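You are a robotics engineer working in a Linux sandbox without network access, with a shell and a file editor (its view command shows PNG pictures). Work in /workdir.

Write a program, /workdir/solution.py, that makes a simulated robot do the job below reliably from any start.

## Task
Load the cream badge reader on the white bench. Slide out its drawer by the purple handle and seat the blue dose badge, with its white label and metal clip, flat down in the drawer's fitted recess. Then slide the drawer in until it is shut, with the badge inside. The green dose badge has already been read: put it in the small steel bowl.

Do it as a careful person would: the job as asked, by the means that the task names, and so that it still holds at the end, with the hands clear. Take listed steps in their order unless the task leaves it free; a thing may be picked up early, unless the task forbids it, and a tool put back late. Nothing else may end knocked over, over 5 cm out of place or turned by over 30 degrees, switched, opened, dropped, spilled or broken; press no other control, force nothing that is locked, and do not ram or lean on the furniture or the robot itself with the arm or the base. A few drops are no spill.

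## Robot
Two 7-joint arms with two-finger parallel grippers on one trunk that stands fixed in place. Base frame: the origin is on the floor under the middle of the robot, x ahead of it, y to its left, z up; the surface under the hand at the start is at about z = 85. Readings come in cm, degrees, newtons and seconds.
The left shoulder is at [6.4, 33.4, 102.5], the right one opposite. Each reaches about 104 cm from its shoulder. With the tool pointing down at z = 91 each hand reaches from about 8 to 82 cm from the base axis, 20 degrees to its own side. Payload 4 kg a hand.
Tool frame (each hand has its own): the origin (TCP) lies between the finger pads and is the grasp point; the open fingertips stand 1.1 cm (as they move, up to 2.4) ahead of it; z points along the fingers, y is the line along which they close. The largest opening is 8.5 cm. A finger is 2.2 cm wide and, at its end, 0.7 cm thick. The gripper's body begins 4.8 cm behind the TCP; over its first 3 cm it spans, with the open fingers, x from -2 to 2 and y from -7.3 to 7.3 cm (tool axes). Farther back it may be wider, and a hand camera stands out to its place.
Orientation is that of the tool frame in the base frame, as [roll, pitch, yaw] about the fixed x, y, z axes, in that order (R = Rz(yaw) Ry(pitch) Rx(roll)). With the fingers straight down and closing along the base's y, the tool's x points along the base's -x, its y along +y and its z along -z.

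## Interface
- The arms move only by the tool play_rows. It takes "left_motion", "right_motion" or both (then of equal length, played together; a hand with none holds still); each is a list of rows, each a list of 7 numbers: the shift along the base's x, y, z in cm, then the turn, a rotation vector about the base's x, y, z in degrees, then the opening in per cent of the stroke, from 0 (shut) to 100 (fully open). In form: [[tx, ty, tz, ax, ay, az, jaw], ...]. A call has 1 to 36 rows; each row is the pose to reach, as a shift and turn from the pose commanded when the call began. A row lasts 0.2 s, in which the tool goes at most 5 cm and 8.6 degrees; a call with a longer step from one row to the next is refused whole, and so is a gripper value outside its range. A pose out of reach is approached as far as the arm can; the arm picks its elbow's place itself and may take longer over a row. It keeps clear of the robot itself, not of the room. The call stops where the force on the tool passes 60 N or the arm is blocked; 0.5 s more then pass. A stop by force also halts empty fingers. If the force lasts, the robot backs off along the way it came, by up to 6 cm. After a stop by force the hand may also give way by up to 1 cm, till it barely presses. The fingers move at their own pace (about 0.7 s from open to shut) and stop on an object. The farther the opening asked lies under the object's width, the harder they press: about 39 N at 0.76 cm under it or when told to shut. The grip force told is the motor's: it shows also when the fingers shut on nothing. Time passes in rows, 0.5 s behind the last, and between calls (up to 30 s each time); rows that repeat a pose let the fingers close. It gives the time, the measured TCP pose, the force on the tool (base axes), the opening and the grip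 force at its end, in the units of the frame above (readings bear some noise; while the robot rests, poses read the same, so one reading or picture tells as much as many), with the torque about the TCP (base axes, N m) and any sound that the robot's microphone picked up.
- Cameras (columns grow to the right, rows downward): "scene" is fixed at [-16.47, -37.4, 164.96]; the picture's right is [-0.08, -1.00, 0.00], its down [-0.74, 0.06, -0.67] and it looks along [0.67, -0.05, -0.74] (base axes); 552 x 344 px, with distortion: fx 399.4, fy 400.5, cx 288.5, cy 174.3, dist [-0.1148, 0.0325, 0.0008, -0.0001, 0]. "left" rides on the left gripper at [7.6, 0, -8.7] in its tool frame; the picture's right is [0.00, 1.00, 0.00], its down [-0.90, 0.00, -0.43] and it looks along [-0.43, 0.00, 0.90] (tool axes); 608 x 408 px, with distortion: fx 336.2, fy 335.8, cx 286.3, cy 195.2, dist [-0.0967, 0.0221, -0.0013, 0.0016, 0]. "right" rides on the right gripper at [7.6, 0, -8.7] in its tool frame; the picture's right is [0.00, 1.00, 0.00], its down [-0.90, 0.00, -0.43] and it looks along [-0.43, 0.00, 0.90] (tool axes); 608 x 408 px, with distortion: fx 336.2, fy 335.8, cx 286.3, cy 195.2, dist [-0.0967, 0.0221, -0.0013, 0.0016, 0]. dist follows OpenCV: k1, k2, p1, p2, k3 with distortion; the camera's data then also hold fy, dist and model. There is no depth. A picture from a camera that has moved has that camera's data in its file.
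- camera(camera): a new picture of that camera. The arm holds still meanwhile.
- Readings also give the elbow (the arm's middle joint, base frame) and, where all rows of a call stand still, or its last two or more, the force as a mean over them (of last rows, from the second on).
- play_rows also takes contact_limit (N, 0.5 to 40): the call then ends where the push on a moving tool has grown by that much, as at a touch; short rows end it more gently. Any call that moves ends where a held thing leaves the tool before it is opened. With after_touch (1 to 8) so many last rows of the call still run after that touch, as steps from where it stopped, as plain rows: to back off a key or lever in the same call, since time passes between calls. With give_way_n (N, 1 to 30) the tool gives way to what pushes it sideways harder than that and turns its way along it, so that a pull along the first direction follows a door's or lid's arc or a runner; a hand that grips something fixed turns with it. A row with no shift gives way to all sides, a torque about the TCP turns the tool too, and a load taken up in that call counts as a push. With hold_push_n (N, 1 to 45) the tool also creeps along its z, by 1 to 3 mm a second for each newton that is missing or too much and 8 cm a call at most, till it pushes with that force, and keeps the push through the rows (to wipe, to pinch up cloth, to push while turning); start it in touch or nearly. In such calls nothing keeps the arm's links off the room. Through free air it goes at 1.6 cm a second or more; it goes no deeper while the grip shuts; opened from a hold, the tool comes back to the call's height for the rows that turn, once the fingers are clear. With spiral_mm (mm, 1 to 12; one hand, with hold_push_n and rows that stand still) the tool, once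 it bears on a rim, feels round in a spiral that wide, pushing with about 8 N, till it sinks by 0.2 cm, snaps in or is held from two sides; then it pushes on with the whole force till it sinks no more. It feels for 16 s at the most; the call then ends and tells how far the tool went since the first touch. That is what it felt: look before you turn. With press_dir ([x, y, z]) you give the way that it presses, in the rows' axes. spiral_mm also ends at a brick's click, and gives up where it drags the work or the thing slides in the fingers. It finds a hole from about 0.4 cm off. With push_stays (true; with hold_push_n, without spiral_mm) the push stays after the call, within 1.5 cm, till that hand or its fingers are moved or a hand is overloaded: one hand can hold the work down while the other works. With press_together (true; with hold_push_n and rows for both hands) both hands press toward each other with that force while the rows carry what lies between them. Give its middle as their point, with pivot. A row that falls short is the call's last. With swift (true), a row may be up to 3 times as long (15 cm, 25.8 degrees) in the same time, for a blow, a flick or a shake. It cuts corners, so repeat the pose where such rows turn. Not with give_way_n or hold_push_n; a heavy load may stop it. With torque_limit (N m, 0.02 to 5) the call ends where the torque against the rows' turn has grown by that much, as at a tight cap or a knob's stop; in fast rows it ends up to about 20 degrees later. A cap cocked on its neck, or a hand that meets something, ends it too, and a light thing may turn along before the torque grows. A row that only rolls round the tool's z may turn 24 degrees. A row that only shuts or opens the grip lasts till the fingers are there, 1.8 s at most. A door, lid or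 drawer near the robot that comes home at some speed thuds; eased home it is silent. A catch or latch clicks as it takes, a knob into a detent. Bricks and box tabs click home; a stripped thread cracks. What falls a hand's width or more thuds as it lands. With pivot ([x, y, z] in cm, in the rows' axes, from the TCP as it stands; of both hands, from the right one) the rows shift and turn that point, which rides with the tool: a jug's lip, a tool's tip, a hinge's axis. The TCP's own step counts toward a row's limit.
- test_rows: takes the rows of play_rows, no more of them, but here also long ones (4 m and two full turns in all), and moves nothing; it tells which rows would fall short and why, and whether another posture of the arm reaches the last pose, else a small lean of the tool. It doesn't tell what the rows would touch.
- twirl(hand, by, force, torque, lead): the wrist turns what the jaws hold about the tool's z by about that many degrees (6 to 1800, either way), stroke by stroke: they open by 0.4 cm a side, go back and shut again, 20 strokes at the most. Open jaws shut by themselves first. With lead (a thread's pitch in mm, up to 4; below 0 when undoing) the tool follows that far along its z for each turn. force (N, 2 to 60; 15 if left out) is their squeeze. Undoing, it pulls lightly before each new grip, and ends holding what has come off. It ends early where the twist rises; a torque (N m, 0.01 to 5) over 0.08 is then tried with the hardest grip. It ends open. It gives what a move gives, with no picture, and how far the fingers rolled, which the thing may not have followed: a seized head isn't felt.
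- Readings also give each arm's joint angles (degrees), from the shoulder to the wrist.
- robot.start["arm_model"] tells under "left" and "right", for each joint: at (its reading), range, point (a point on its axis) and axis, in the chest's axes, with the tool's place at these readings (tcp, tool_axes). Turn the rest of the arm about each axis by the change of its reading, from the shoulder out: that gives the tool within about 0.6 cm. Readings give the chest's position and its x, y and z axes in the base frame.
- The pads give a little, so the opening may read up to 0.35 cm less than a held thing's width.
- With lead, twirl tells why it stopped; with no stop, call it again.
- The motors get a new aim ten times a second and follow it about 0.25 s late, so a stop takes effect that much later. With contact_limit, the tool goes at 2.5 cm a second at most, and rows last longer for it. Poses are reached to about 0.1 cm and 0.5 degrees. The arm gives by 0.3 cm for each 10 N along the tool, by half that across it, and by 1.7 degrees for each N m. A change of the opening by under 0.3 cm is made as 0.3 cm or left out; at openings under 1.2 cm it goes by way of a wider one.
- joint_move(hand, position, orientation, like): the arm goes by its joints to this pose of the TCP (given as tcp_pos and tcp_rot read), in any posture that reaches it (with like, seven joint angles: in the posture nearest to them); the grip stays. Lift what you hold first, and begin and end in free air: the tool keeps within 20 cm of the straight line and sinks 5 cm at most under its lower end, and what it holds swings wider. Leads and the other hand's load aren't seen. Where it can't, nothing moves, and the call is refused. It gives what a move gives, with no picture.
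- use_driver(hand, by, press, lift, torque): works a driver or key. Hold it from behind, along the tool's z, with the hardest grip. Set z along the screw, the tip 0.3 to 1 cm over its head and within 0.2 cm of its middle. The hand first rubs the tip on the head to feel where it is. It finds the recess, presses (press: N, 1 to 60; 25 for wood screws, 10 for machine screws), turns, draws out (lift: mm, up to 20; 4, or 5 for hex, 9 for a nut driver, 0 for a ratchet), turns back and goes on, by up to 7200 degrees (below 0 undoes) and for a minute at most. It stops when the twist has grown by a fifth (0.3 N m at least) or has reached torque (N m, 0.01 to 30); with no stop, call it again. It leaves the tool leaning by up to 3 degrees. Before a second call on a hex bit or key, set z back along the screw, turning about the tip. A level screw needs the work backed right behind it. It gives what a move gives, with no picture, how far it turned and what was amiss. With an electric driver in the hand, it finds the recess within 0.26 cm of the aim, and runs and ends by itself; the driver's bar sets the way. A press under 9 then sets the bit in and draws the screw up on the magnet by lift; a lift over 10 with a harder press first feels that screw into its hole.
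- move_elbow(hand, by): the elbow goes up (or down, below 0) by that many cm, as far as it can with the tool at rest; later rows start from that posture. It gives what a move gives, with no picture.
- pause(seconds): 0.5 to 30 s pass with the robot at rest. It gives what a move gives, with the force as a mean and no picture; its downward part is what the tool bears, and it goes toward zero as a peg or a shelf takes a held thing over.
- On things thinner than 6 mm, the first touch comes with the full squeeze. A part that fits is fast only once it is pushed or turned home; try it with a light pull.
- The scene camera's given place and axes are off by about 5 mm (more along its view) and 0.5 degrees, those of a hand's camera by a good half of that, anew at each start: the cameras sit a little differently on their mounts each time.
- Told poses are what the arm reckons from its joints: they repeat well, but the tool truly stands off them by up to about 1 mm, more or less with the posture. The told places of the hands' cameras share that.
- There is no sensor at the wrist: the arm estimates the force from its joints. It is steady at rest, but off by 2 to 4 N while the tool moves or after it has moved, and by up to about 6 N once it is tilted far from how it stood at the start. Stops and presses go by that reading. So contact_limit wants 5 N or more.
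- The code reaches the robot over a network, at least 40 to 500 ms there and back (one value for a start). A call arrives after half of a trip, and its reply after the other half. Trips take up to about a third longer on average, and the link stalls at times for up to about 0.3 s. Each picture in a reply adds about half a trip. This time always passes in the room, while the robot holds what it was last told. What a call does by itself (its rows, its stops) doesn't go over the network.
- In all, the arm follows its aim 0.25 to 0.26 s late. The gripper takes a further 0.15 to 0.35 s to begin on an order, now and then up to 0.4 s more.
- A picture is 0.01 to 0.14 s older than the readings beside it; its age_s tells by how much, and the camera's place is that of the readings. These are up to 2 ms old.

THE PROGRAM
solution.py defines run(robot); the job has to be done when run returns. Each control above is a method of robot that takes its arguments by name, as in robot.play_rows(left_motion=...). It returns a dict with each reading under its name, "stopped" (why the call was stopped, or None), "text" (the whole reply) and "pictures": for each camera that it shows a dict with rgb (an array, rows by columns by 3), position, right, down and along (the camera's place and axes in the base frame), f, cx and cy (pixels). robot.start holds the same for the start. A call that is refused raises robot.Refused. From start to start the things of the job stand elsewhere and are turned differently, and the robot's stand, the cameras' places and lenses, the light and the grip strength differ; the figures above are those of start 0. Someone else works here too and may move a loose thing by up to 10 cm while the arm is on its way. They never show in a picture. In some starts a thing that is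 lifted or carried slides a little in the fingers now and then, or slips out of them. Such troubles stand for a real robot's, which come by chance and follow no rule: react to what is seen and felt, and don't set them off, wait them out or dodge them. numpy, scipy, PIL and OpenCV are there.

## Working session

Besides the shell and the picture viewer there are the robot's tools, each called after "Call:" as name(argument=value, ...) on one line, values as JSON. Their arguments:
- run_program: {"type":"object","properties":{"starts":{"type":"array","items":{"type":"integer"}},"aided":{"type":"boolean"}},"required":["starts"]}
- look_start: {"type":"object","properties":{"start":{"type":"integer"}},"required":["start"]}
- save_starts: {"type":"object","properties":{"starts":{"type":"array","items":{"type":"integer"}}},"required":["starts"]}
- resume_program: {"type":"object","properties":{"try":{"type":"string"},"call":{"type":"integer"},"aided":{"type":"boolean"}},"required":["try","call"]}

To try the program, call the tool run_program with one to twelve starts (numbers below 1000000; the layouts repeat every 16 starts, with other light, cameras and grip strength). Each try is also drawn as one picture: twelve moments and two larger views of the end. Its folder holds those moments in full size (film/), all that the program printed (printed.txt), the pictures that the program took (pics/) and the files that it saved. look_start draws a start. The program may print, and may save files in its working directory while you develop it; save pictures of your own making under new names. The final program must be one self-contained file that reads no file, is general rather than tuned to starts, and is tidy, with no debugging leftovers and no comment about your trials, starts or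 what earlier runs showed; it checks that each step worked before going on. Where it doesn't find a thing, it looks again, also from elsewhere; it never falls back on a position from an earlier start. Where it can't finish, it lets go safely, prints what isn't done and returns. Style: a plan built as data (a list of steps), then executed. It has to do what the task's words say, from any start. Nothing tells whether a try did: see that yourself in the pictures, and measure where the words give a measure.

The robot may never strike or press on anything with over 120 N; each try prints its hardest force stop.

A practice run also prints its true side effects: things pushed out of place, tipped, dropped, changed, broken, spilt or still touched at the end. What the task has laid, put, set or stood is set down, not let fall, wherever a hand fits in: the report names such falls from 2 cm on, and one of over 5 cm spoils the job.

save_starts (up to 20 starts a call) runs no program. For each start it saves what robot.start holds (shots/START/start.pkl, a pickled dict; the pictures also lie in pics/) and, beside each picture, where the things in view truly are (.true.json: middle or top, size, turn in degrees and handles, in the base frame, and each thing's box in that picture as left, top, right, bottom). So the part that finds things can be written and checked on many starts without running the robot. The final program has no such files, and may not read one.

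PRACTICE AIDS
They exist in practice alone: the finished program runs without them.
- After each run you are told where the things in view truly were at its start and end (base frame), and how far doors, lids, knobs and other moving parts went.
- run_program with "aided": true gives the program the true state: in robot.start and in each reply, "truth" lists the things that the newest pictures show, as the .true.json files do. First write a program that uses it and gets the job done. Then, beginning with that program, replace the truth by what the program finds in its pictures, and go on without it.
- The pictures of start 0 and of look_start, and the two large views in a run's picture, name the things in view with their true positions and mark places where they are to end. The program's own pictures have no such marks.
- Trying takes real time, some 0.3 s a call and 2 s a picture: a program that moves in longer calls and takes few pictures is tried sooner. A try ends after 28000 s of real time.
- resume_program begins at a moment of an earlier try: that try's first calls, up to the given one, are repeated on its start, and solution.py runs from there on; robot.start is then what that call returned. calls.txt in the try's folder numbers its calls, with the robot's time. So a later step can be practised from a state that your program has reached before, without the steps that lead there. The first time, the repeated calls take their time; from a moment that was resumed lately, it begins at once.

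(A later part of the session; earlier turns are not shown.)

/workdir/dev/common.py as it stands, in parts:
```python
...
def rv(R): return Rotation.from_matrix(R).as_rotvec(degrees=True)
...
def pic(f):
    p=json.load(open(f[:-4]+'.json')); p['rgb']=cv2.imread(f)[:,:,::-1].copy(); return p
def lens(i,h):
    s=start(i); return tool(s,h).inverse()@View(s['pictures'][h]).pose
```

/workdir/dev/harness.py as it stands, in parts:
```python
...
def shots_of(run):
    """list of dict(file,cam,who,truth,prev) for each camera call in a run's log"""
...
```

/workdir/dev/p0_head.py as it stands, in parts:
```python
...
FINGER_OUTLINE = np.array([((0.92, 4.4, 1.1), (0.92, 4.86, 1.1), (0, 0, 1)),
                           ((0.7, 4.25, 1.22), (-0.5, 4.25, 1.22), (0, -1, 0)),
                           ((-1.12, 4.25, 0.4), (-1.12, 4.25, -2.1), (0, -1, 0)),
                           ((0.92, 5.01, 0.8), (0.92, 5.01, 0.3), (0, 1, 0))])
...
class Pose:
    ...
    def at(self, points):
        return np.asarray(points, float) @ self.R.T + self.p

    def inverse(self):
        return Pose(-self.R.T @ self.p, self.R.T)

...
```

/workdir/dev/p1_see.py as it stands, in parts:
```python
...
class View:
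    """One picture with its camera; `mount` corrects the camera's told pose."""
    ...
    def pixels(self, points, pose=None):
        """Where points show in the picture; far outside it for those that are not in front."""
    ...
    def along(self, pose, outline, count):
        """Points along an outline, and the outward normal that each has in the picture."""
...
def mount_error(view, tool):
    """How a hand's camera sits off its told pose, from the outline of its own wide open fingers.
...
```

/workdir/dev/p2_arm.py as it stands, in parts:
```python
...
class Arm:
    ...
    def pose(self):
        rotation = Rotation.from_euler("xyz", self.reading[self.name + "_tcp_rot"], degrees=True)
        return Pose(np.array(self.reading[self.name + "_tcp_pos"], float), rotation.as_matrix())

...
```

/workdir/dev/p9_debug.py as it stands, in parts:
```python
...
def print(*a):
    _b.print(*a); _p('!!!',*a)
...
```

```bash
cd /workdir && cat dev/p3_job.py
```

```text
# ---------------------------------------------------------------- grasps and clearances

@dataclass
class Grasp:
    tool: Pose      # in the badge's frame
    span: float     # the badge's size between the fingers
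    opening: float  # on the way in


def pinch(badge, lean, backwards, along=0.0, by_ends=False, sink=0.33, play=1.3):
    """A grasp from above by the long sides or by the ends, the fingertips `sink` below the badge's middle."""
    closing = badge.R[:, 0 if by_ends else 1] * (-1 if backwards else 1)
    ahead = unit(np.cross(closing, UP))
    frame = Pose(badge.at([along * np.sign(ahead @ badge.R[:, 0]), 0, 0]), np.c_[ahead, closing, np.cross(ahead, closing)])
    span = BADGE_HALF[0] + CLIP_END if by_ends else 2 * BADGE_HALF[1]
    tool = Pose(np.zeros(3), aim(0, lean))
    lowest_corner = tool.at([-np.sign(lean) * FINGER_HALF_WIDTH, 0, fingertip(span)])
    return Grasp(badge.inverse() @ frame @ tool.moved(-sink * UP - lowest_corner), span, STROKE if by_ends else span + play)


def backed_off(tool, distance):
    """The tool lifted as steeply as it can be without its fingers moving sideways."""
    closing = tool.R[:, 1]
    return tool.moved(distance * unit(UP - closing * closing[2]))


def handle_grip(lean):
    """The tool in the drawer's frame, gripping the handle's sides just short of the front plate."""
    tool = Pose(np.zeros(3), aim(0, lean))
    foremost_corner = tool.at([FINGER_HALF_WIDTH, 0, fingertip(HANDLE_WIDTH)])
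    return tool.moved(np.array([1.15, 0, 0.1]) - foremost_corner)


def finger_points(width):
    """Points on both fingers in the tool frame: the pads and the thicker links behind them."""
    y, tip = (width + FINGER_THICKNESS) / 2, fingertip(width)
    one = np.vstack([lattice((0, y, tip - 1.0), (FINGER_HALF_WIDTH, FINGER_THICKNESS / 2, 1.0), 5),
                     lattice((0, y + 0.5, tip - 2.4), (0.8, 0.4, 1.2)),
                     lattice((0, y + 1.5, tip - 4.8), (1.4, 1.5, 1.2))])
    return np.vstack([one, one * [1, -1, 1]])


def hand_points(width):
    """Points on the fingers, the gripper's body, the wrist and the camera."""
    return np.vstack([finger_points(width), lattice((0, 0, -6.3), (2, 6.5, 1.5), 5),
                      lattice((0, 0, -14), (4.5, 4.5, 5), 5), lattice((8.2, 0, -10), (2.6, 2.6, 2.2))])


def clearance(points, obstacles):
    """The least gap between the points and obstacles, each (pose, middle, half size) of a box."""
    gaps = [(np.abs(pose.inverse().at(points) - middle) - half).max(axis=1).min() for pose, middle, half in obstacles]
    return min(gaps, default=np.inf)


def crowding(badge, grasp, obstacles):
    """The cost of the hand's nearness to other things in this grasp; infinite if it would hit one."""
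    tool = badge @ grasp.tool
    stages = ((grasp.span, 0), (grasp.opening, 0), (grasp.opening, 1), (grasp.opening, 2.5), (STROKE, 5), (STROKE, 9))
    points = np.vstack([backed_off(tool, rise).at(hand_points(width)) for width, rise in stages])
    gap = clearance(points, obstacles)
    return 4 * max(1.0 - gap, 0) if min(gap, points[:, 2].min() - BENCH) > -0.15 else np.inf


def bowl_boxes(place):
    """Four crossed boxes that together stand for the round bowl."""
    return [(Pose(place, turn(z=angle)), (0, 0, -2.2), (3.45, 1.45, 2.2)) for angle in (0, 45, 90, 135)]


def stood_in_bowl(held):
    """The tool's pose, about the bowl's axis, with the held badge standing steeply on the bowl's floor."""
    clip_down = held.R[:, 0] @ [1, 0, 1] > 0
    badge = Pose(np.zeros(3), turn(y=STANDING_PITCH)).turned(z=0 if clip_down else 180)
    badge = badge.moved(UP * (BOWL_FLOOR - badge.at(BADGE_POINTS)[:, 2].min()))
    tool = badge @ held.inverse()
    points = np.vstack([badge.at(BADGE_POINTS), tool.at(finger_points(2 * BADGE_HALF[1] + RELEASE_GAP))])
    points = points[points[:, 2] < BOWL_RIM + 0.2]
    wall = np.interp(points[:, 2], (BOWL_FLOOR, BOWL_RIM), (FLOOR_RADIUS, RIM_INNER))
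    shift = max(np.arange(-3, 3, 0.05), key=lambda x: (wall - np.hypot(points[:, 0] + x, points[:, 1])).min())
    return tool.moved([shift, 0, 0])


def put_down_poses(grasp):
    """Ways to leave a held badge on the bench so that it ends label up, each (cost, badge's pose).

    It is laid flat, or stood just short of upright so that it tips over.
    """
    for cost, roll, pitch in ((0, 0, 0), (3, 66, 0), (3, -66, 0), (4, 0, 70), (4, 0, -70)):
        badge = Pose(np.zeros(3), turn(x=roll, y=pitch))
        tool = badge @ grasp.tool
        underside = badge.at(BADGE_POINTS)[:, 2].min()
        hang = max(underside - tool.at(hand_points(grasp.span))[:, 2].min(), 0)
        if tool.R[2, 2] < -0.25 and hang < (0.01 if cost else 1.0):
            yield cost + hang, badge.moved(UP * (BENCH - underside + hang))


# ---------------------------------------------------------------- the job

@dataclass
class Load:
    colour: str
    span: float
    held: Pose    # the badge in the tool frame
    refuge: Pose  # where the badge can be put down if the step fails


class Job:
    def __init__(self, robot):
        self.robot = robot
        self.arms = [Arm(robot, name) for name in ("left", "right")]
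        self.arm = self.load = self.view = None
        self.shut = self.drawer = self.bowl = None
        self.last_seen, self.first_lay, self.dropped = {}, {}, {}

    # ---- choosing an arm and finding things

    def survey(self):
        pictures = self.robot.start["pictures"]
        views = [View(pictures["scene"])] + [arm.look(pictures[arm.name]) for arm in self.arms]
        for name in ("drawer", "blue", "green", "bowl"):
            for seen in likely_places(name, views)[:1]:
                self.last_seen[name] = seen.pose

    def nearest_arm(self, *places):
        def effort(arm):
            return max(apart(arm.shoulder, place) for place in places) - 6 * (arm is self.arm)
        return min(self.arms, key=effort)

    def use(self, arm):
        for other in self.arms:
            if other is not arm:
                other.park()
        if arm is not self.arm and abs(arm.joints[0]) > 100:
            self.arm = arm
            arm.unwind()
        self.arm = arm
        return arm

    def scene(self):
        return View(self.robot.camera(camera="scene")["pictures"]["scene"])

    def outlooks(self):
        """Ever more views of the bench: the scene with the arms drawn back, then sweeps with the hands."""
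        for arm in self.arms:
            arm.park()
        yield self.scene()
        for arm, side in product(self.arms[::-1], (0, -45, 45)):
            target = np.r_[arm.shoulder[:2] + 55 * turn(z=side)[:2, 0], BENCH]
            try:
                yield self.use(arm).look_at(target, 45, lean=40)
            except NoWay as trouble:
                print("A view was left out:", trouble)

    def search(self, name, inspect):
        """Inspect likely places closely until the thing is confirmed, beginning where it was last seen."""
        def places():
            if name in self.last_seen:
                yield self.last_seen[name]
            for view in self.outlooks():
                yield from (seen.pose for seen in likely_places(name, [view])[:3])

        tried = []
        for place in places():
            if all(apart(place.p, other.p) > 4 for other in tried):
                tried.append(place)
                try:
                    found = inspect(place)
                except NoWay:
                    continue
                if found is not None:
                    self.last_seen[name] = found
                    return found
        raise Trouble(f"not found: {name}")

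    def reader_boxes(self):
        if self.drawer is None:
            return []
        return [(self.shut, *READER_BOX)] + [(self.drawer, *box) for box in DRAWER_BOXES + TRAY_BOXES]

    def obstacles(self, colour):
        """Boxes for the reader, the bowl and the other badge, as the latest view shows them if it does."""
        others = badges_in(self.view, "green" if colour == "blue" else "blue")
        boxes = self.reader_boxes() + [(seen.pose, *BADGE_BOXES[0]) for seen in others if seen.match > 0.6]
        bowls = [seen.pose for seen in bowls_in(self.view) if seen.match > 0.4] or [self.last_seen.get("bowl")]
        return boxes + [box for bowl in bowls if bowl is not None for box in bowl_boxes(bowl.p)]

    # ---- the drawer

    def find_drawer(self):
        def inspect(guess):
            arm = self.use(self.nearest_arm(guess.p))
            found = drawers_in(arm.look_at(guess.p, 28, guess.heading, lean=40))
            return found[0].pose if found and found[0].match > 0.85 else None

        self.drawer = self.shut = self.search("drawer", inspect)

    def measure_drawer(self, view):
        """Note the drawer's pose if its front shows clearly; tells whether it did."""
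        found = best_first([blob.fit(DRAWER_BOXES, self.drawer, LEVEL) for blob in view.blobs("purple") if blob.area > 1500])
        if not found or found[0].match < 0.88:
            found = drawers_in(view)
        if not found or found[0].match < 0.88:
            return False
        self.drawer = found[0].pose
        return True

    def see_drawer(self):
        """Measure the drawer from here, else from further off; tells whether the hand stayed."""
        if self.measure_drawer(self.arm.look()):
            return True
        if self.measure_drawer(self.arm.look_at(self.drawer.p, 28, self.drawer.heading, lean=40)):
            return False
        raise Trouble("the drawer's front does not show")

    def drawn_out(self):
        return -self.shut.inverse().at(self.drawer.p)[0]

    def take_handle(self):
        """Grip the handle in a way that serves for the drawer's whole travel; gives that grip."""
        arm = self.use(self.nearest_arm(self.shut.p))
        expected, choices = self.drawer, []
        for lean in range(30, 75, 5):
            grip = handle_grip(lean)
            poses = [end @ grip for end in (self.drawer, self.shut, self.shut.slid(x=-TRAVEL))]
            choices.append((((lean - 45) / 20) ** 2, [poses[0].slid(z=-5), *poses, poses[2].slid(z=-5)], grip))
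        grip = arm.travel(choices)
        stayed = self.see_drawer()
        if expected is self.shut:
            self.shut = self.drawer
        if not stayed or apart(self.drawer.p, expected.p) > 1.5:
            arm.follow(*arm.route((self.drawer @ grip).slid(z=-5)))
        arm.opening = HANDLE_WIDTH + 1.8
        arm.follow((self.drawer @ grip).slid(z=-3))
        if arm.creep(self.drawer @ grip, 0.4, contact_limit=10) > 0.5:
            raise Trouble("the fingers met something on the way to the handle")
        arm.grip(0.0)
        if abs(arm.width - HANDLE_WIDTH) > 0.45:
            raise Trouble("the fingers missed the handle")
        return grip

    def leave_handle(self, grip):
        arm = self.arm
        self.drawer = Pose(np.r_[(arm.pose @ grip.inverse()).p[:2], HANDLE_HEIGHT], self.drawer.R)
        arm.grip(HANDLE_WIDTH + 1.8)
        arm.follow((self.drawer @ grip).slid(z=-5))
        arm.grip(STROKE)
        self.see_drawer()

    def slide_out(self):
        grip = self.take_handle()
        arm, inwards = self.arm, self.drawer.R[:, 0]
        goal = arm.pose.moved(-inwards * (TRAVEL - self.drawn_out()))
        if TRAVEL - self.drawn_out() > 2:
            arm.creep(goal.moved(inwards * 1.5), 0.5, give_way_n=6)
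        arm.creep(arm.pose.moved(inwards * ((goal.p - arm.pose.p) @ inwards)), 0.25, contact_limit=15)
        self.leave_handle(grip)

    def is_out(self):
        return self.drawn_out() > TRAVEL - 0.8

    def slide_in(self):
        """Ease the drawer in, and press ever more firmly until its catch clicks."""
        grip = self.take_handle()
        arm, inwards = self.arm, self.drawer.R[:, 0]
        home = arm.pose.moved(inwards * self.drawn_out())

        def left():
            return (home.p - arm.pose.p) @ inwards

        if left() > 1.5:
            arm.creep(arm.pose.moved(inwards * (left() - 1.0)), 0.45, give_way_n=6)
        for push in (12, 25, 40):
            arm.creep(arm.pose.moved(inwards * (left() + 0.25 + 0.025 * push)), 0.12, contact_limit=push)
            if left() < 0.2 and "click" in str(arm.reading.get("heard")):
                break
        self.leave_handle(grip)

    def is_shut(self):
        return self.drawn_out() < 0.15

    # ---- handling a badge

    def badge_in(self, view, colour):
        badge = labelled_badge(view, colour)
        if badge is None:
            return upturned_badge(view, colour, self.dropped[colour]) if colour in self.dropped else None
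        return laid_flat(view, badge, BENCH) if lies_on(badge, BENCH) else badge

    def find_badge(self, colour, arm_for):
        def inspect(guess):
            """Look at the place, follow up a glimpse of the badge's colour and try other angles."""
            for swing, lean in ((0, 25), (0, 25), (-60, 12), (60, 12), (0, 55)):
                arm = self.use(arm_for(guess.p))
                self.view = arm.look_at(guess.p, 27, arm.side_of(guess.p) + swing, lean)
                found = self.badge_in(self.view, colour)
                if found is not None:
                    if apart(found.p, guess.p) < 8:
                        return found
                    guess = found
                    continue
                glimpses = [seen.pose for seen in badges_in(self.view, colour)
                            if seen.match > 0.3 and apart(seen.pose.p, guess.p) < 16]
                if not glimpses and colour not in self.dropped:
                    return None
                guess = (glimpses + [guess])[0]

        badge = self.search(colour, inspect)
        self.first_lay.setdefault(colour, badge.p)
        return badge

    def take(self, colour, arm_for, ways_for):
        """Find a badge and pick it up in one of its ways, first moving it if it lies too awkwardly for those."""
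        for _ in range(3):
            badge = self.find_badge(colour, arm_for)
            obstacles = self.obstacles(colour)
            try:
                return self.pick_up(colour, badge, ways_for(badge, obstacles) if lies_on(badge, BENCH) else [])
            except NoWay:
                self.move_to_clear_spot(colour, badge, obstacles)
        raise Trouble(f"the {colour} badge still lies awkwardly")

    def pick_up(self, colour, badge, ways):
        """Pick the badge up in the best of the ways, each (cost, grasp, onward poses); gives those poses."""
        arm, choices = self.arm, []
        for cost, grasp, onward in ways:
            tool = badge @ grasp.tool
            choices.append((cost, [backed_off(tool, 5), tool, tool.moved(UP * LIFT), *onward], (grasp, onward)))
        grasp, onward = arm.travel(choices)
        seen = self.badge_in(arm.look(), colour)
        if seen is not None and seen.tilt > 120 and seen.R[:, 0] @ badge.R[:, 0] < 0:
            seen = seen.turned(z=180)
        if seen is None or apart(seen.p, badge.p) > 1.2 or np.linalg.norm(turn_between(seen, badge)) > 15:
            raise Trouble(f"the {colour} badge is not as it was seen before")
        tool = seen @ grasp.tool
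        arm.opening = grasp.opening
        arm.follow(backed_off(tool, 2.5))
        if arm.creep(tool, 0.3, contact_limit=8) > 0.45:
            raise Trouble(f"the fingers met something on the way to the {colour} badge")
        arm.grip(grasp.span - SQUEEZE)
        self.load = Load(colour, grasp.span, arm.pose.inverse() @ seen, seen)
        if not self.holding():
            raise Trouble(f"the fingers missed the {colour} badge")
        arm.follow(arm.pose.moved(UP * max(BENCH + LIFT + BADGE_HALF[2] - seen.p[2], 4)))
        return onward

    def move_to_clear_spot(self, colour, badge, obstacles):
        """Lay a badge that leans, lies upturned or is hemmed in on the bench between its first place and the reader."""
        first = self.first_lay[colour] * [1, 1, 0]
        front = first if self.shut is None else self.shut.at([-TRAVEL - 8, 0, 0]) * [1, 1, 0]
        spot = max((first + share * (front - first) for share in (0, 0.25, 0.5, 0.75, 1)),
                   key=lambda place: min(clearance([place + UP * (BENCH + 1)], obstacles), 12))
        ways = []
        for by_ends, backwards, lean, (sink, play) in product((False, True), (False, True), range(-45, 61, 15),
                                                              ((0.33, 1.3), (0.33, 0.7), (0.1, 1.3), (0.1, 0.7))):
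            grasp = pinch(badge, lean, backwards, 0.0, by_ends, sink, play)
            cost = crowding(badge, grasp, obstacles) + by_ends + abs(lean) / 40 + 8 * (0.33 - sink) + (1.3 - play)
            for (extra, rest), heading in product(put_down_poses(grasp) if np.isfinite(cost) else (), range(0, 360, 45)):
                final = Pose(spot, turn(z=heading)) @ rest @ grasp.tool
                swing = abs(wrap(final.heading - (badge @ grasp.tool).heading))
                ways.append((cost + extra + swing / 150, grasp, [final.moved(UP * LIFT), final]))
        above, final = self.pick_up(colour, badge, ways)
        self.load.refuge = final @ self.load.held
        self.arm.follow(above, final.moved(UP * 1.5))
        self.set_down(final, 1.3)
        self.last_seen[colour] = Pose(spot + UP * BENCH, np.eye(3))

    def holding(self):
        return self.load is not None and abs(self.arm.width - self.load.span) < 0.35

    def in_hand(self):
        """Look how the badge sits in the fingers now; gives the view."""
        view, load = self.arm.look(), self.load
        badge = labelled_badge(view, load.colour, view.tool @ load.held) if self.holding() else None
        if badge is None or np.linalg.norm(badge.p - view.tool.p) > 6.5:
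            raise Trouble(f"the {load.colour} badge is not in the fingers as it should be")
        load.held = view.tool.inverse() @ badge
        return view

    def set_down(self, tool, slack):
        """Lower the held badge until it touches, then let go and rise."""
        arm = self.arm
        arm.creep(tool.moved(-UP * slack), 0.15, contact_limit=7)
        if not self.holding():
            raise Trouble("the badge slipped out")
        if arm.pose.p[2] - tool.p[2] > slack:
            raise Trouble("the badge met something before it was down")
        self.release()

    def release(self):
        arm = self.arm
        arm.grip(self.load.span + RELEASE_GAP)
        self.dropped[self.load.colour], self.load = arm.pose.p, None
        arm.creep(arm.pose.moved(UP * 5), 0.6)
        arm.grip(STROKE)

    # ---- the blue badge

    def seating_pose(self, held):
        """The tool's pose with the held badge, clip included, in the middle of the recess."""
        clip_ahead = held.R[:, 0] @ [1, 0, 1] > 0
        seat = self.drawer.slid(*RECESS_MIDDLE).slid(z=BADGE_HALF[2]).turned(z=0 if clip_ahead else 180)
        return seat.slid(x=(BADGE_HALF[0] - CLIP_END) / 2) @ held.inverse()

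    def ways_to_seat(self, badge, obstacles):
        for lean, backwards in product(range(25, 55, 5), (False, True)):
            grasp = pinch(badge, lean, backwards, along=-0.3)
            final = self.seating_pose(grasp.tool.inverse())
            above = final.moved(UP * HOVER)
            yield (((lean - 30) / 12) ** 2 + crowding(badge, grasp, obstacles), grasp,
                   [above.moved(-14 * self.drawer.R[:, 0]), above, final])

    def seat_blue(self):
        if not self.is_out():
            self.slide_out()
        arm = self.nearest_arm(self.shut.p)
        arm.follow(self.take("blue", lambda place: arm, self.ways_to_seat)[0])
        self.measure_drawer(self.in_hand())
        if not self.is_out():
            raise Trouble("the drawer is no longer out")
        for heights in ((HOVER, 2.0), (1.5,)):
            tool = self.seating_pose(self.load.held)
            path = [tool.moved(UP * height) for height in heights]
            if clearance(tool.at(hand_points(self.arm.width)), self.reader_boxes()) < -0.4 or not arm.reaches(path + [tool]):
                raise Trouble("the badge has slid too far in the fingers")
            arm.follow(*path)
            if len(heights) > 1:
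                self.in_hand()
        self.set_down(tool, 0.5)

    def is_seated(self):
        recess = self.drawer.slid(*RECESS_MIDDLE)
        arm = self.use(self.nearest_arm(self.shut.p))
        view = arm.look() if apart(arm.pose.p, recess.p) < 4 else arm.look_at(recess.p, 24, recess.heading, lean=35)
        badge = labelled_badge(view, "blue")
        if badge is None or not lies_on(badge, recess.p[2]):
            return False
        outline = recess.inverse().at(badge.at(BADGE_POINTS))[:, :2]
        return bool(np.all(np.abs(outline) < RECESS_HALF + 0.15))

    # ---- the green badge

    def find_bowl(self):
        def inspect(guess):
            arm = self.use(self.nearest_arm(guess.p, self.last_seen.get("green", guess).p))
            for _ in range(3):
                found = bowls_in(arm.look_at(guess.p, 26))
                if not found or found[0].match < 0.15:
                    return None
                if found[0].match > 0.5 and apart(found[0].pose.p, guess.p) < 5:
                    return found[0].pose
                guess = found[0].pose

        self.bowl = self.search("bowl", inspect).p

    def ways_to_bowl(self, badge, obstacles):
        for lean, backwards in product((45, 35), (False, True)):
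            grasp = pinch(badge, lean, backwards, along=-1.8)
            cost = (45 - lean) / 10 + 0.7 * (not backwards) + crowding(badge, grasp, obstacles)
            tool = stood_in_bowl(grasp.tool.inverse())
            for heading in self.arm.side_of(self.bowl) + np.arange(-150, 151, 30):
                final = Pose(self.bowl * [1, 1, 0], turn(z=heading)) @ tool
                swing = abs(wrap(heading - (badge @ grasp.tool).heading))
                yield cost + swing / 150, grasp, [final.moved(UP * BOWL_HOVER), final]

    def bowl_green(self):
        if self.bowl is None:
            self.find_bowl()
        above, _ = self.take("green", lambda place: self.nearest_arm(place, self.bowl), self.ways_to_bowl)
        arm = self.arm
        arm.follow(arm.pose.moved(UP * (above.p[2] - arm.pose.p[2])), above)
        rim = self.rim_in(self.in_hand())
        if rim.match < 0.45:
            self.bowl = None
            raise Trouble("the bowl is no longer where it was")
        self.bowl = rim.pose.p
        tool = Pose(self.bowl * [1, 1, 0], turn(z=above.heading)) @ stood_in_bowl(self.load.held)
        arm.follow(tool.moved(UP * (BOWL_RIM - BOWL_FLOOR + 0.5)))
        self.set_down(tool, 1.2)

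    def rim_in(self, view):
        return rim_near(view, self.bowl)

    def is_in_bowl(self):
        if self.bowl is None or "green" not in self.dropped or apart(self.dropped["green"], self.bowl) > 10:
            return False
        view = self.arm.look_at(self.bowl, 24, self.arm.pose.heading)
        rim = self.rim_in(view)
        if rim.match < 0.5:
            self.bowl = None
            return False
        self.last_seen["bowl"], self.bowl = rim.pose, rim.pose.p
        badge = labelled_badge(view, "green")
        if badge is not None:
            return apart(badge.p, self.bowl) < 2.2 and badge.p[2] < BOWL_RIM - 0.2
        lying_across = any(seen.match > 0.9 for seen in badges_in(view, "green", BOWL_RIM))
        return not lying_across and any(apart(view.on_level(blob.middle, BOWL_RIM - 1.5)[0], self.bowl) < 1.8
                                        for blob in view.blobs("green") if blob.area > 600)

    # ---- ending

    def put_back(self):
        """Set the held badge down at its refuge, or failing that right below the hand."""
        arm = self.arm
        tool = self.load.refuge @ self.load.held.inverse()
        try:
            arm.follow(arm.pose.moved(UP * max(BENCH + 13 - arm.pose.p[2], 0)), tool.moved(UP * LIFT))
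        except Trouble as trouble:
            print("putting the badge back:", trouble)
        if self.holding():
            arm.creep(arm.pose.moved(UP * (tool.p[2] - 1.0 - arm.pose.p[2])), 0.25, contact_limit=7)

    def let_go(self):
        """Put down whatever is held, open the fingers and back away."""
        arm = self.arm
        if self.holding():
            self.put_back()
        if self.load is not None:
            self.last_seen[self.load.colour] = Pose(np.r_[arm.pose.p[:2], BENCH], np.eye(3))
            self.release()
        elif arm is not None and arm.opening < STROKE:
            arm.grip(min(arm.width + 0.6, STROKE))
            arm.creep(arm.pose.slid(z=-5), 0.6)
            arm.grip(STROKE)

    def clear_hands(self):
        for arm in self.arms:
            arm.park()


# ---------------------------------------------------------------- the plan

@dataclass
class Step:
    name: str
    act: callable
    check: callable = None
    needs: str = None
    tries: int = 3


def make_plan(job):
    return [
        Step("look over the bench", job.survey, tries=1),
        Step("find the drawer", job.find_drawer, tries=2),
        Step("slide the drawer out", job.slide_out, job.is_out, needs="find the drawer"),
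        Step("seat the blue badge", job.seat_blue, job.is_seated, needs="slide the drawer out", tries=8),
        Step("slide the drawer in", job.slide_in, job.is_shut, needs="seat the blue badge"),
        Step("put the green badge in the bowl", job.bowl_green, job.is_in_bowl, tries=8),
        Step("take the hands clear", job.clear_hands, tries=2),
    ]


def attempt(job, name, action):
    """The action's result, or False once a mishap has been told."""
    try:
        return action()
    except (Trouble, job.robot.Refused, ValueError, cv2.error) as mishap:
        print(f"{name}: {mishap}")
        return False


def carry_out(job, step):
    for _ in range(step.tries):
        acted = attempt(job, step.name, step.act) is not False
        if not acted:
            attempt(job, "letting go", job.let_go)
        if acted if step.check is None else attempt(job, step.name, step.check):
            return True
    return False


def run(robot):
    job, done = Job(robot), []
    plan = make_plan(job)
    for step in plan:
        if step.needs in (None, *done) and carry_out(job, step):
            done.append(step.name)
    undone = [step.name for step in plan if step.name not in done]
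    print("Not done: " + "; ".join(undone) if undone else "All done.")
```

```bash
cd /workdir && cat dev/common.py; for r in 008_start8 008_start9 008_start14; do echo == $r; grep -n "mount_error\|!!!" runs/$r/log.txt | cut -c1-170 | head -40; done
```

```text
import sys,pickle,json,time,glob
exec(open('/workdir/dev/p0_head.py').read()+open('/workdir/dev/p1_see.py').read())
np.set_printoptions(precision=2,suppress=True,linewidth=200)
def tool(r,h): return Pose(np.array(r[h+'_tcp_pos']),Rotation.from_euler('xyz',r[h+'_tcp_rot'],degrees=True).as_matrix())
def rv(R): return Rotation.from_matrix(R).as_rotvec(degrees=True)
def start(i): return pickle.load(open(f'/workdir/shots/{i}/start.pkl','rb'))
def truth(i):
    T={}
    for c in ('scene','left','right'):
        for t in json.load(open(f'/workdir/shots/{i}/pics/000_{c}.true.json'))['things']: T.setdefault(t['name'],t)
    return T
def pic(f):
    p=json.load(open(f[:-4]+'.json')); p['rgb']=cv2.imread(f)[:,:,::-1].copy(); return p
def lens(i,h):
    s=start(i); return tool(s,h).inverse()@View(s['pictures'][h]).pose
== 008_start8
1:      mount_error -> [Pose([-0.36  0.1  -0.69],[0.  0.  0.1]), 0.84375]
2:      mount_error -> [Pose([ 0.35 -0.21 -0.08],[-0.3  0.8  0.3]), 0.515625]
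9:      mount_error -> [Pose([ 0.14 -0.2  -0.03],[-0.2 -0.3  0.5]), 0.640625]
14:      mount_error -> [Pose([ 0.4  -0.21 -0.06],[-0.2  0.6  0.3]), 0.5625]
25:      mount_error -> [Pose([ 0.42 -0.2  -0.04],[-0.2  0.5  0.3]), 0.5625]
32:      mount_error -> [Pose([ 0.1  -0.18 -0.06],[-0.2 -0.2  0.3]), 0.625]
38:      mount_error -> [Pose([ 0.41 -0.21 -0.05],[-0.2  0.6  0.3]), 0.59375]
55:!!! seat the blue badge: the badge met something before it was down
66:      mount_error -> [Pose([ 0.11 -0.19 -0.12],[-0.2 -0.2  0.4]), 0.5625]
72:      mount_error -> [Pose([ 0.41 -0.2  -0.12],[-0.3  0.5  0.1]), 0.546875]
78:      mount_error -> [Pose([ 0.3  -0.22 -0.11],[-0.3  1.   0.1]), 0.640625]
95:!!! seat the blue badge: the badge met something before it was down
106:      mount_error -> [Pose([ 0.14 -0.19 -0.05],[-0.2 -0.2  0.6]), 0.625]
112:      mount_error -> [Pose([ 0.05 -0.13 -0.17],[-0.2 -0.3 -0.3]), 0.59375]
118:      mount_error -> [Pose([ 0.39 -0.22 -0.08],[-0.3  0.6  0.3]), 0.546875]
123:!!! seat the blue badge: the fingers missed the blue badge
131:      mount_error -> [Pose([ 0.12 -0.19 -0.03],[-0.2 -0.2  0.5]), 0.609375]
137:      mount_error -> [Pose([-0.05 -0.06 -0.27],[-0.1 -0.2 -1.1]), 0.5625]
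141:      mount_error -> [Pose([ 0.1  -0.19 -0.03],[-0.2 -0.1  0.5]), 0.625]
147:      mount_error -> [Pose([ 0.4  -0.2  -0.04],[-0.2  0.6  0.3]), 0.5625]
164:!!! seat the blue badge: the badge met something before it was down
173:      mount_error -> [Pose([ 0.12 -0.19 -0.03],[-0.2 -0.2  0.5]), 0.609375]
179:      mount_error -> [Pose([ 0.11 -0.19 -0.03],[-0.2 -0.2  0.5]), 0.578125]
185:      mount_error -> [Pose([ 0.41 -0.21 -0.05],[-0.3  0.6  0.3]), 0.59375]
190:!!! seat the blue badge: the fingers missed the blue badge
196:      mount_error -> [Pose([ 0.14 -0.19 -0.02],[-0.2 -0.3  0.6]), 0.640625]
202:      mount_error -> [Pose([ 0.14 -0.16 -0.03],[-0.1 -0.3  0.5]), 0.59375]
208:      mount_error -> [Pose([ 0.41 -0.2  -0.03],[-0.2  0.6  0.3]), 0.546875]
219:!!! seat the blue badge: the drawer is no longer out
228:      mount_error -> [Pose([ 0.14 -0.2  -0.05],[-0.2 -0.2  0.6]), 0.640625]
233:      mount_error -> [Pose([ 0.4  -0.21 -0.07],[-0.3  0.6  0.3]), 0.546875]
244:      mount_error -> [Pose([ 0.42 -0.21 -0.04],[-0.2  0.5  0.3]), 0.5625]
249:      mount_error -> [Pose([ 0.14 -0.16 -0.03],[-0.1 -0.3  0.5]), 0.5625]
255:      mount_error -> [Pose([ 0.4  -0.21 -0.05],[-0.2  0.6  0.3]), 0.609375]
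272:!!! seat the blue badge: the badge met something before it was down
281:      mount_error -> [Pose([ 0.4  -0.21 -0.06],[-0.3  0.6  0.3]), 0.5625]
287:      mount_error -> [Pose([ 0.14 -0.18 -0.04],[-0.2 -0.3  0.5]), 0.59375]
293:      mount_error -> [Pose([ 0.41 -0.21 -0.06],[-0.3  0.6  0.3]), 0.546875]
304:!!! seat the blue badge: the drawer is no longer out
313:      mount_error -> [Pose([ 0.41 -0.21 -0.05],[-0.2  0.6  0.3]), 0.5625]
== 008_start9
1:      mount_error -> [Pose([-0.06 -0.19 -0.29],[ 0.   0.1 -0.1]), 1.0]
2:      mount_error -> [Pose([-0.04 -0.23 -0.01],[-0.3 -0.5  0.2]), 0.625]
9:      mount_error -> [Pose([ 0.24 -0.23  0.01],[-0.2  0.3 -0.1]), 0.59375]
14:      mount_error -> [Pose([ 0.22 -0.22 -0.02],[-0.2  0.5 -0. ]), 0.609375]
25:      mount_error -> [Pose([ 0.22 -0.22 -0.01],[-0.2  0.5  0.1]), 0.625]
32:      mount_error -> [Pose([ 0.2  -0.23  0.01],[-0.3  0.5 -0. ]), 0.625]
38:      mount_error -> [Pose([-0.06 -0.22  0.01],[-0.2 -0.4  0.2]), 0.671875]
43:!!! seat the blue badge: the fingers missed the blue badge
51:      mount_error -> [Pose([ 0.11 -0.22 -0.11],[-0.3  0.9 -0.1]), 0.578125]
57:      mount_error -> [Pose([-0.04 -0.22 -0.09],[-0.3 -0.5  0.1]), 0.515625]
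63:      mount_error -> [Pose([ 0.21 -0.23 -0.07],[-0.2  0.5 -0. ]), 0.65625]
80:!!! seat the blue badge: the badge met something before it was down
91:      mount_error -> [Pose([ 0.22 -0.22 -0.06],[-0.2  0.5  0. ]), 0.59375]
97:      mount_error -> [Pose([-0.09 -0.24 -0.03],[-0.3 -0.3  0.1]), 0.5625]
103:      mount_error -> [Pose([ 0.25 -0.22 -0.04],[-0.2  0.3  0. ]), 0.671875]
124:      mount_error -> [Pose([ 0.24 -0.22 -0.04],[-0.2  0.3  0. ]), 0.59375]
130:      mount_error -> [Pose([ 0.27 -0.2  -0.07],[-0.2  0.3  0.2]), 0.53125]
141:      mount_error -> [Pose([ 0.22 -0.22  0.  ],[-0.2  0.4 -0. ]), 0.625]
147:      mount_error -> [Pose([-0.06 -0.22  0.  ],[-0.2 -0.4  0.1]), 0.65625]
151:      mount_error -> [Pose([-0.13 -0.2  -0.03],[-0.  -0.1 -0.1]), 0.53125]
157:      mount_error -> [Pose([-0.06 -0.23  0.02],[-0.3 -0.4  0.3]), 0.625]
172:      mount_error -> [Pose([-0.13 -0.21 -0.06],[-0.  -0.1 -0.1]), 0.453125]
178:      mount_error -> [Pose([-0.07 -0.23 -0.01],[-0.3 -0.4  0.2]), 0.578125]
193:      mount_error -> [Pose([-0.14 -0.21 -0.03],[-0.  -0.1 -0.1]), 0.46875]
198:      mount_error -> [Pose([-0.19 -0.12 -0.16],[-0.1 -0.3 -0.9]), 0.71875]
203:!!! put the green badge in the bowl: the fingers missed the green badge
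211:      mount_error -> [Pose([ 0.22 -0.22  0.  ],[-0.2  0.4 -0. ]), 0.5625]
217:      mount_error -> [Pose([-0.06 -0.22  0.01],[-0.2 -0.4  0.2]), 0.625]
232:      mount_error -> [Pose([-0.14 -0.2  -0.04],[-0.  -0.1 -0.2]), 0.515625]
238:      mount_error -> [Pose([-0.08 -0.22  0.  ],[-0.2 -0.3  0.1]), 0.578125]
253:      mount_error -> [Pose([-0.11 -0.23 -0.08],[-0.  -0.1  0. ]), 0.484375]
259:      mount_error -> [Pose([-0.08 -0.22 -0.08],[-0.2 -0.3  0. ]), 0.546875]
271:!!! put the green badge in the bowl: the green badge still lies awkwardly
276:      mount_error -> [Pose([-0.14 -0.2  -0.06],[ 0.  -0.1 -0.1]), 0.5]
282:      mount_error -> [Pose([-0.07 -0.23 -0.02],[-0.3 -0.3  0.2]), 0.578125]
297:      mount_error -> [Pose([-0.13 -0.21 -0.02],[-0.  -0.1 -0.1]), 0.484375]
303:      mount_error -> [Pose([-0.07 -0.22  0.01],[-0.2 -0.4  0.1]), 0.59375]
308:!!! put the green badge in the bowl: the fingers missed the green badge
316:      mount_error -> [Pose([-0.12 -0.22 -0.02],[-0.  -0.1 -0.1]), 0.5]
322:      mount_error -> [Pose([-0.07 -0.22  0.01],[-0.2 -0.4  0.1]), 0.578125]
== 008_start14
1:      mount_error -> [Pose([-0.32 -0.16  0.2 ],[ 0.2  0.  -0.1]), 1.0]
2:      mount_error -> [Pose([ 0.24  0.32 -0.41],[-0.1  0.1  0.1]), 1.0]
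85:!!! put the green badge in the bowl: the fingers missed the green badge
122:!!! All done.
```

```bash
cd /workdir/dev && cat > t_ov.py <<'EOF'
from harness import *
tiles=[]
for run,idx in (('008_start8',0),('008_start9',0),('008_start14',0)):
    i=int(run.split('start')[1])
    S=[s for s in shots_of(run) if s['cam']=='right' and s['w'] and s['w']>8.4]
    s=S[idx]; p=pic(s['file']); v=View(p); L=lens(i,'right'); t=v.pose@L.inverse()
    m,q=mount_error(v,t)
    print(run,s['file'],s['w'],L.p,rv(L.R),p['f'],p['fy'],p['cx'],p['cy'],p['dist'],p['rgb'].shape,q)
    Z=4
    img=cv2.resize(((p['rgb']/255.)**0.5*255).astype(np.uint8),None,fx=Z,fy=Z,interpolation=cv2.INTER_CUBIC)
    pts,n=v.along(t,np.vstack([FINGER_OUTLINE, FINGER_OUTLINE * [1, -1, 1]]),8)
    for pose,c in((v.pose,(255,0,0)),(v.pose@m,(0,255,0))):
        for x in v.pixels(t.at(pts),pose): cv2.circle(img,tuple(np.int32((x+.5)*Z)),2,c,-1)
    a=v.pixels(t.at(pts)); 
    row=[]
    for half in (a[:32],a[32:]):
        c=half.mean(0)*Z; x0=int(np.clip(c[0]-280,0,img.shape[1]-560)); y0=int(np.clip(c[1]-260,0,img.shape[0]-520))
        row.append(img[y0:y0+520,x0:x0+560])
    tiles.append(np.hstack(row))
cv2.imwrite('/tmp/ov.png',np.vstack(tiles)[:,:,::-1])
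EOF
python3 t_ov.py
```

```text
008_start8 /workdir/runs/008_start8/pics/011_right.png 8.51 [ 7.63  0.01 -8.66] [-19.99 -20.    88.21] 336.2 335.8 286.3 195.2 [-0.0967, 0.0221, -0.0013, 0.0016, 0] (408, 608, 3) 0.640625
008_start9 /workdir/runs/008_start9/pics/010_right.png 8.5 [ 7.62  0.04 -8.65] [-19.99 -19.91  88.52] 336.2 335.8 286.3 195.2 [-0.0967, 0.0221, -0.0013, 0.0016, 0] (408, 608, 3) 0.59375
008_start14 /workdir/runs/008_start14/pics/010_right.png 8.51 [ 7.63  0.05 -8.67] [-19.93 -20.01  88.45] 336.2 335.8 286.3 195.2 [-0.0967, 0.0221, -0.0013, 0.0016, 0] (408, 608, 3) 1.0
```

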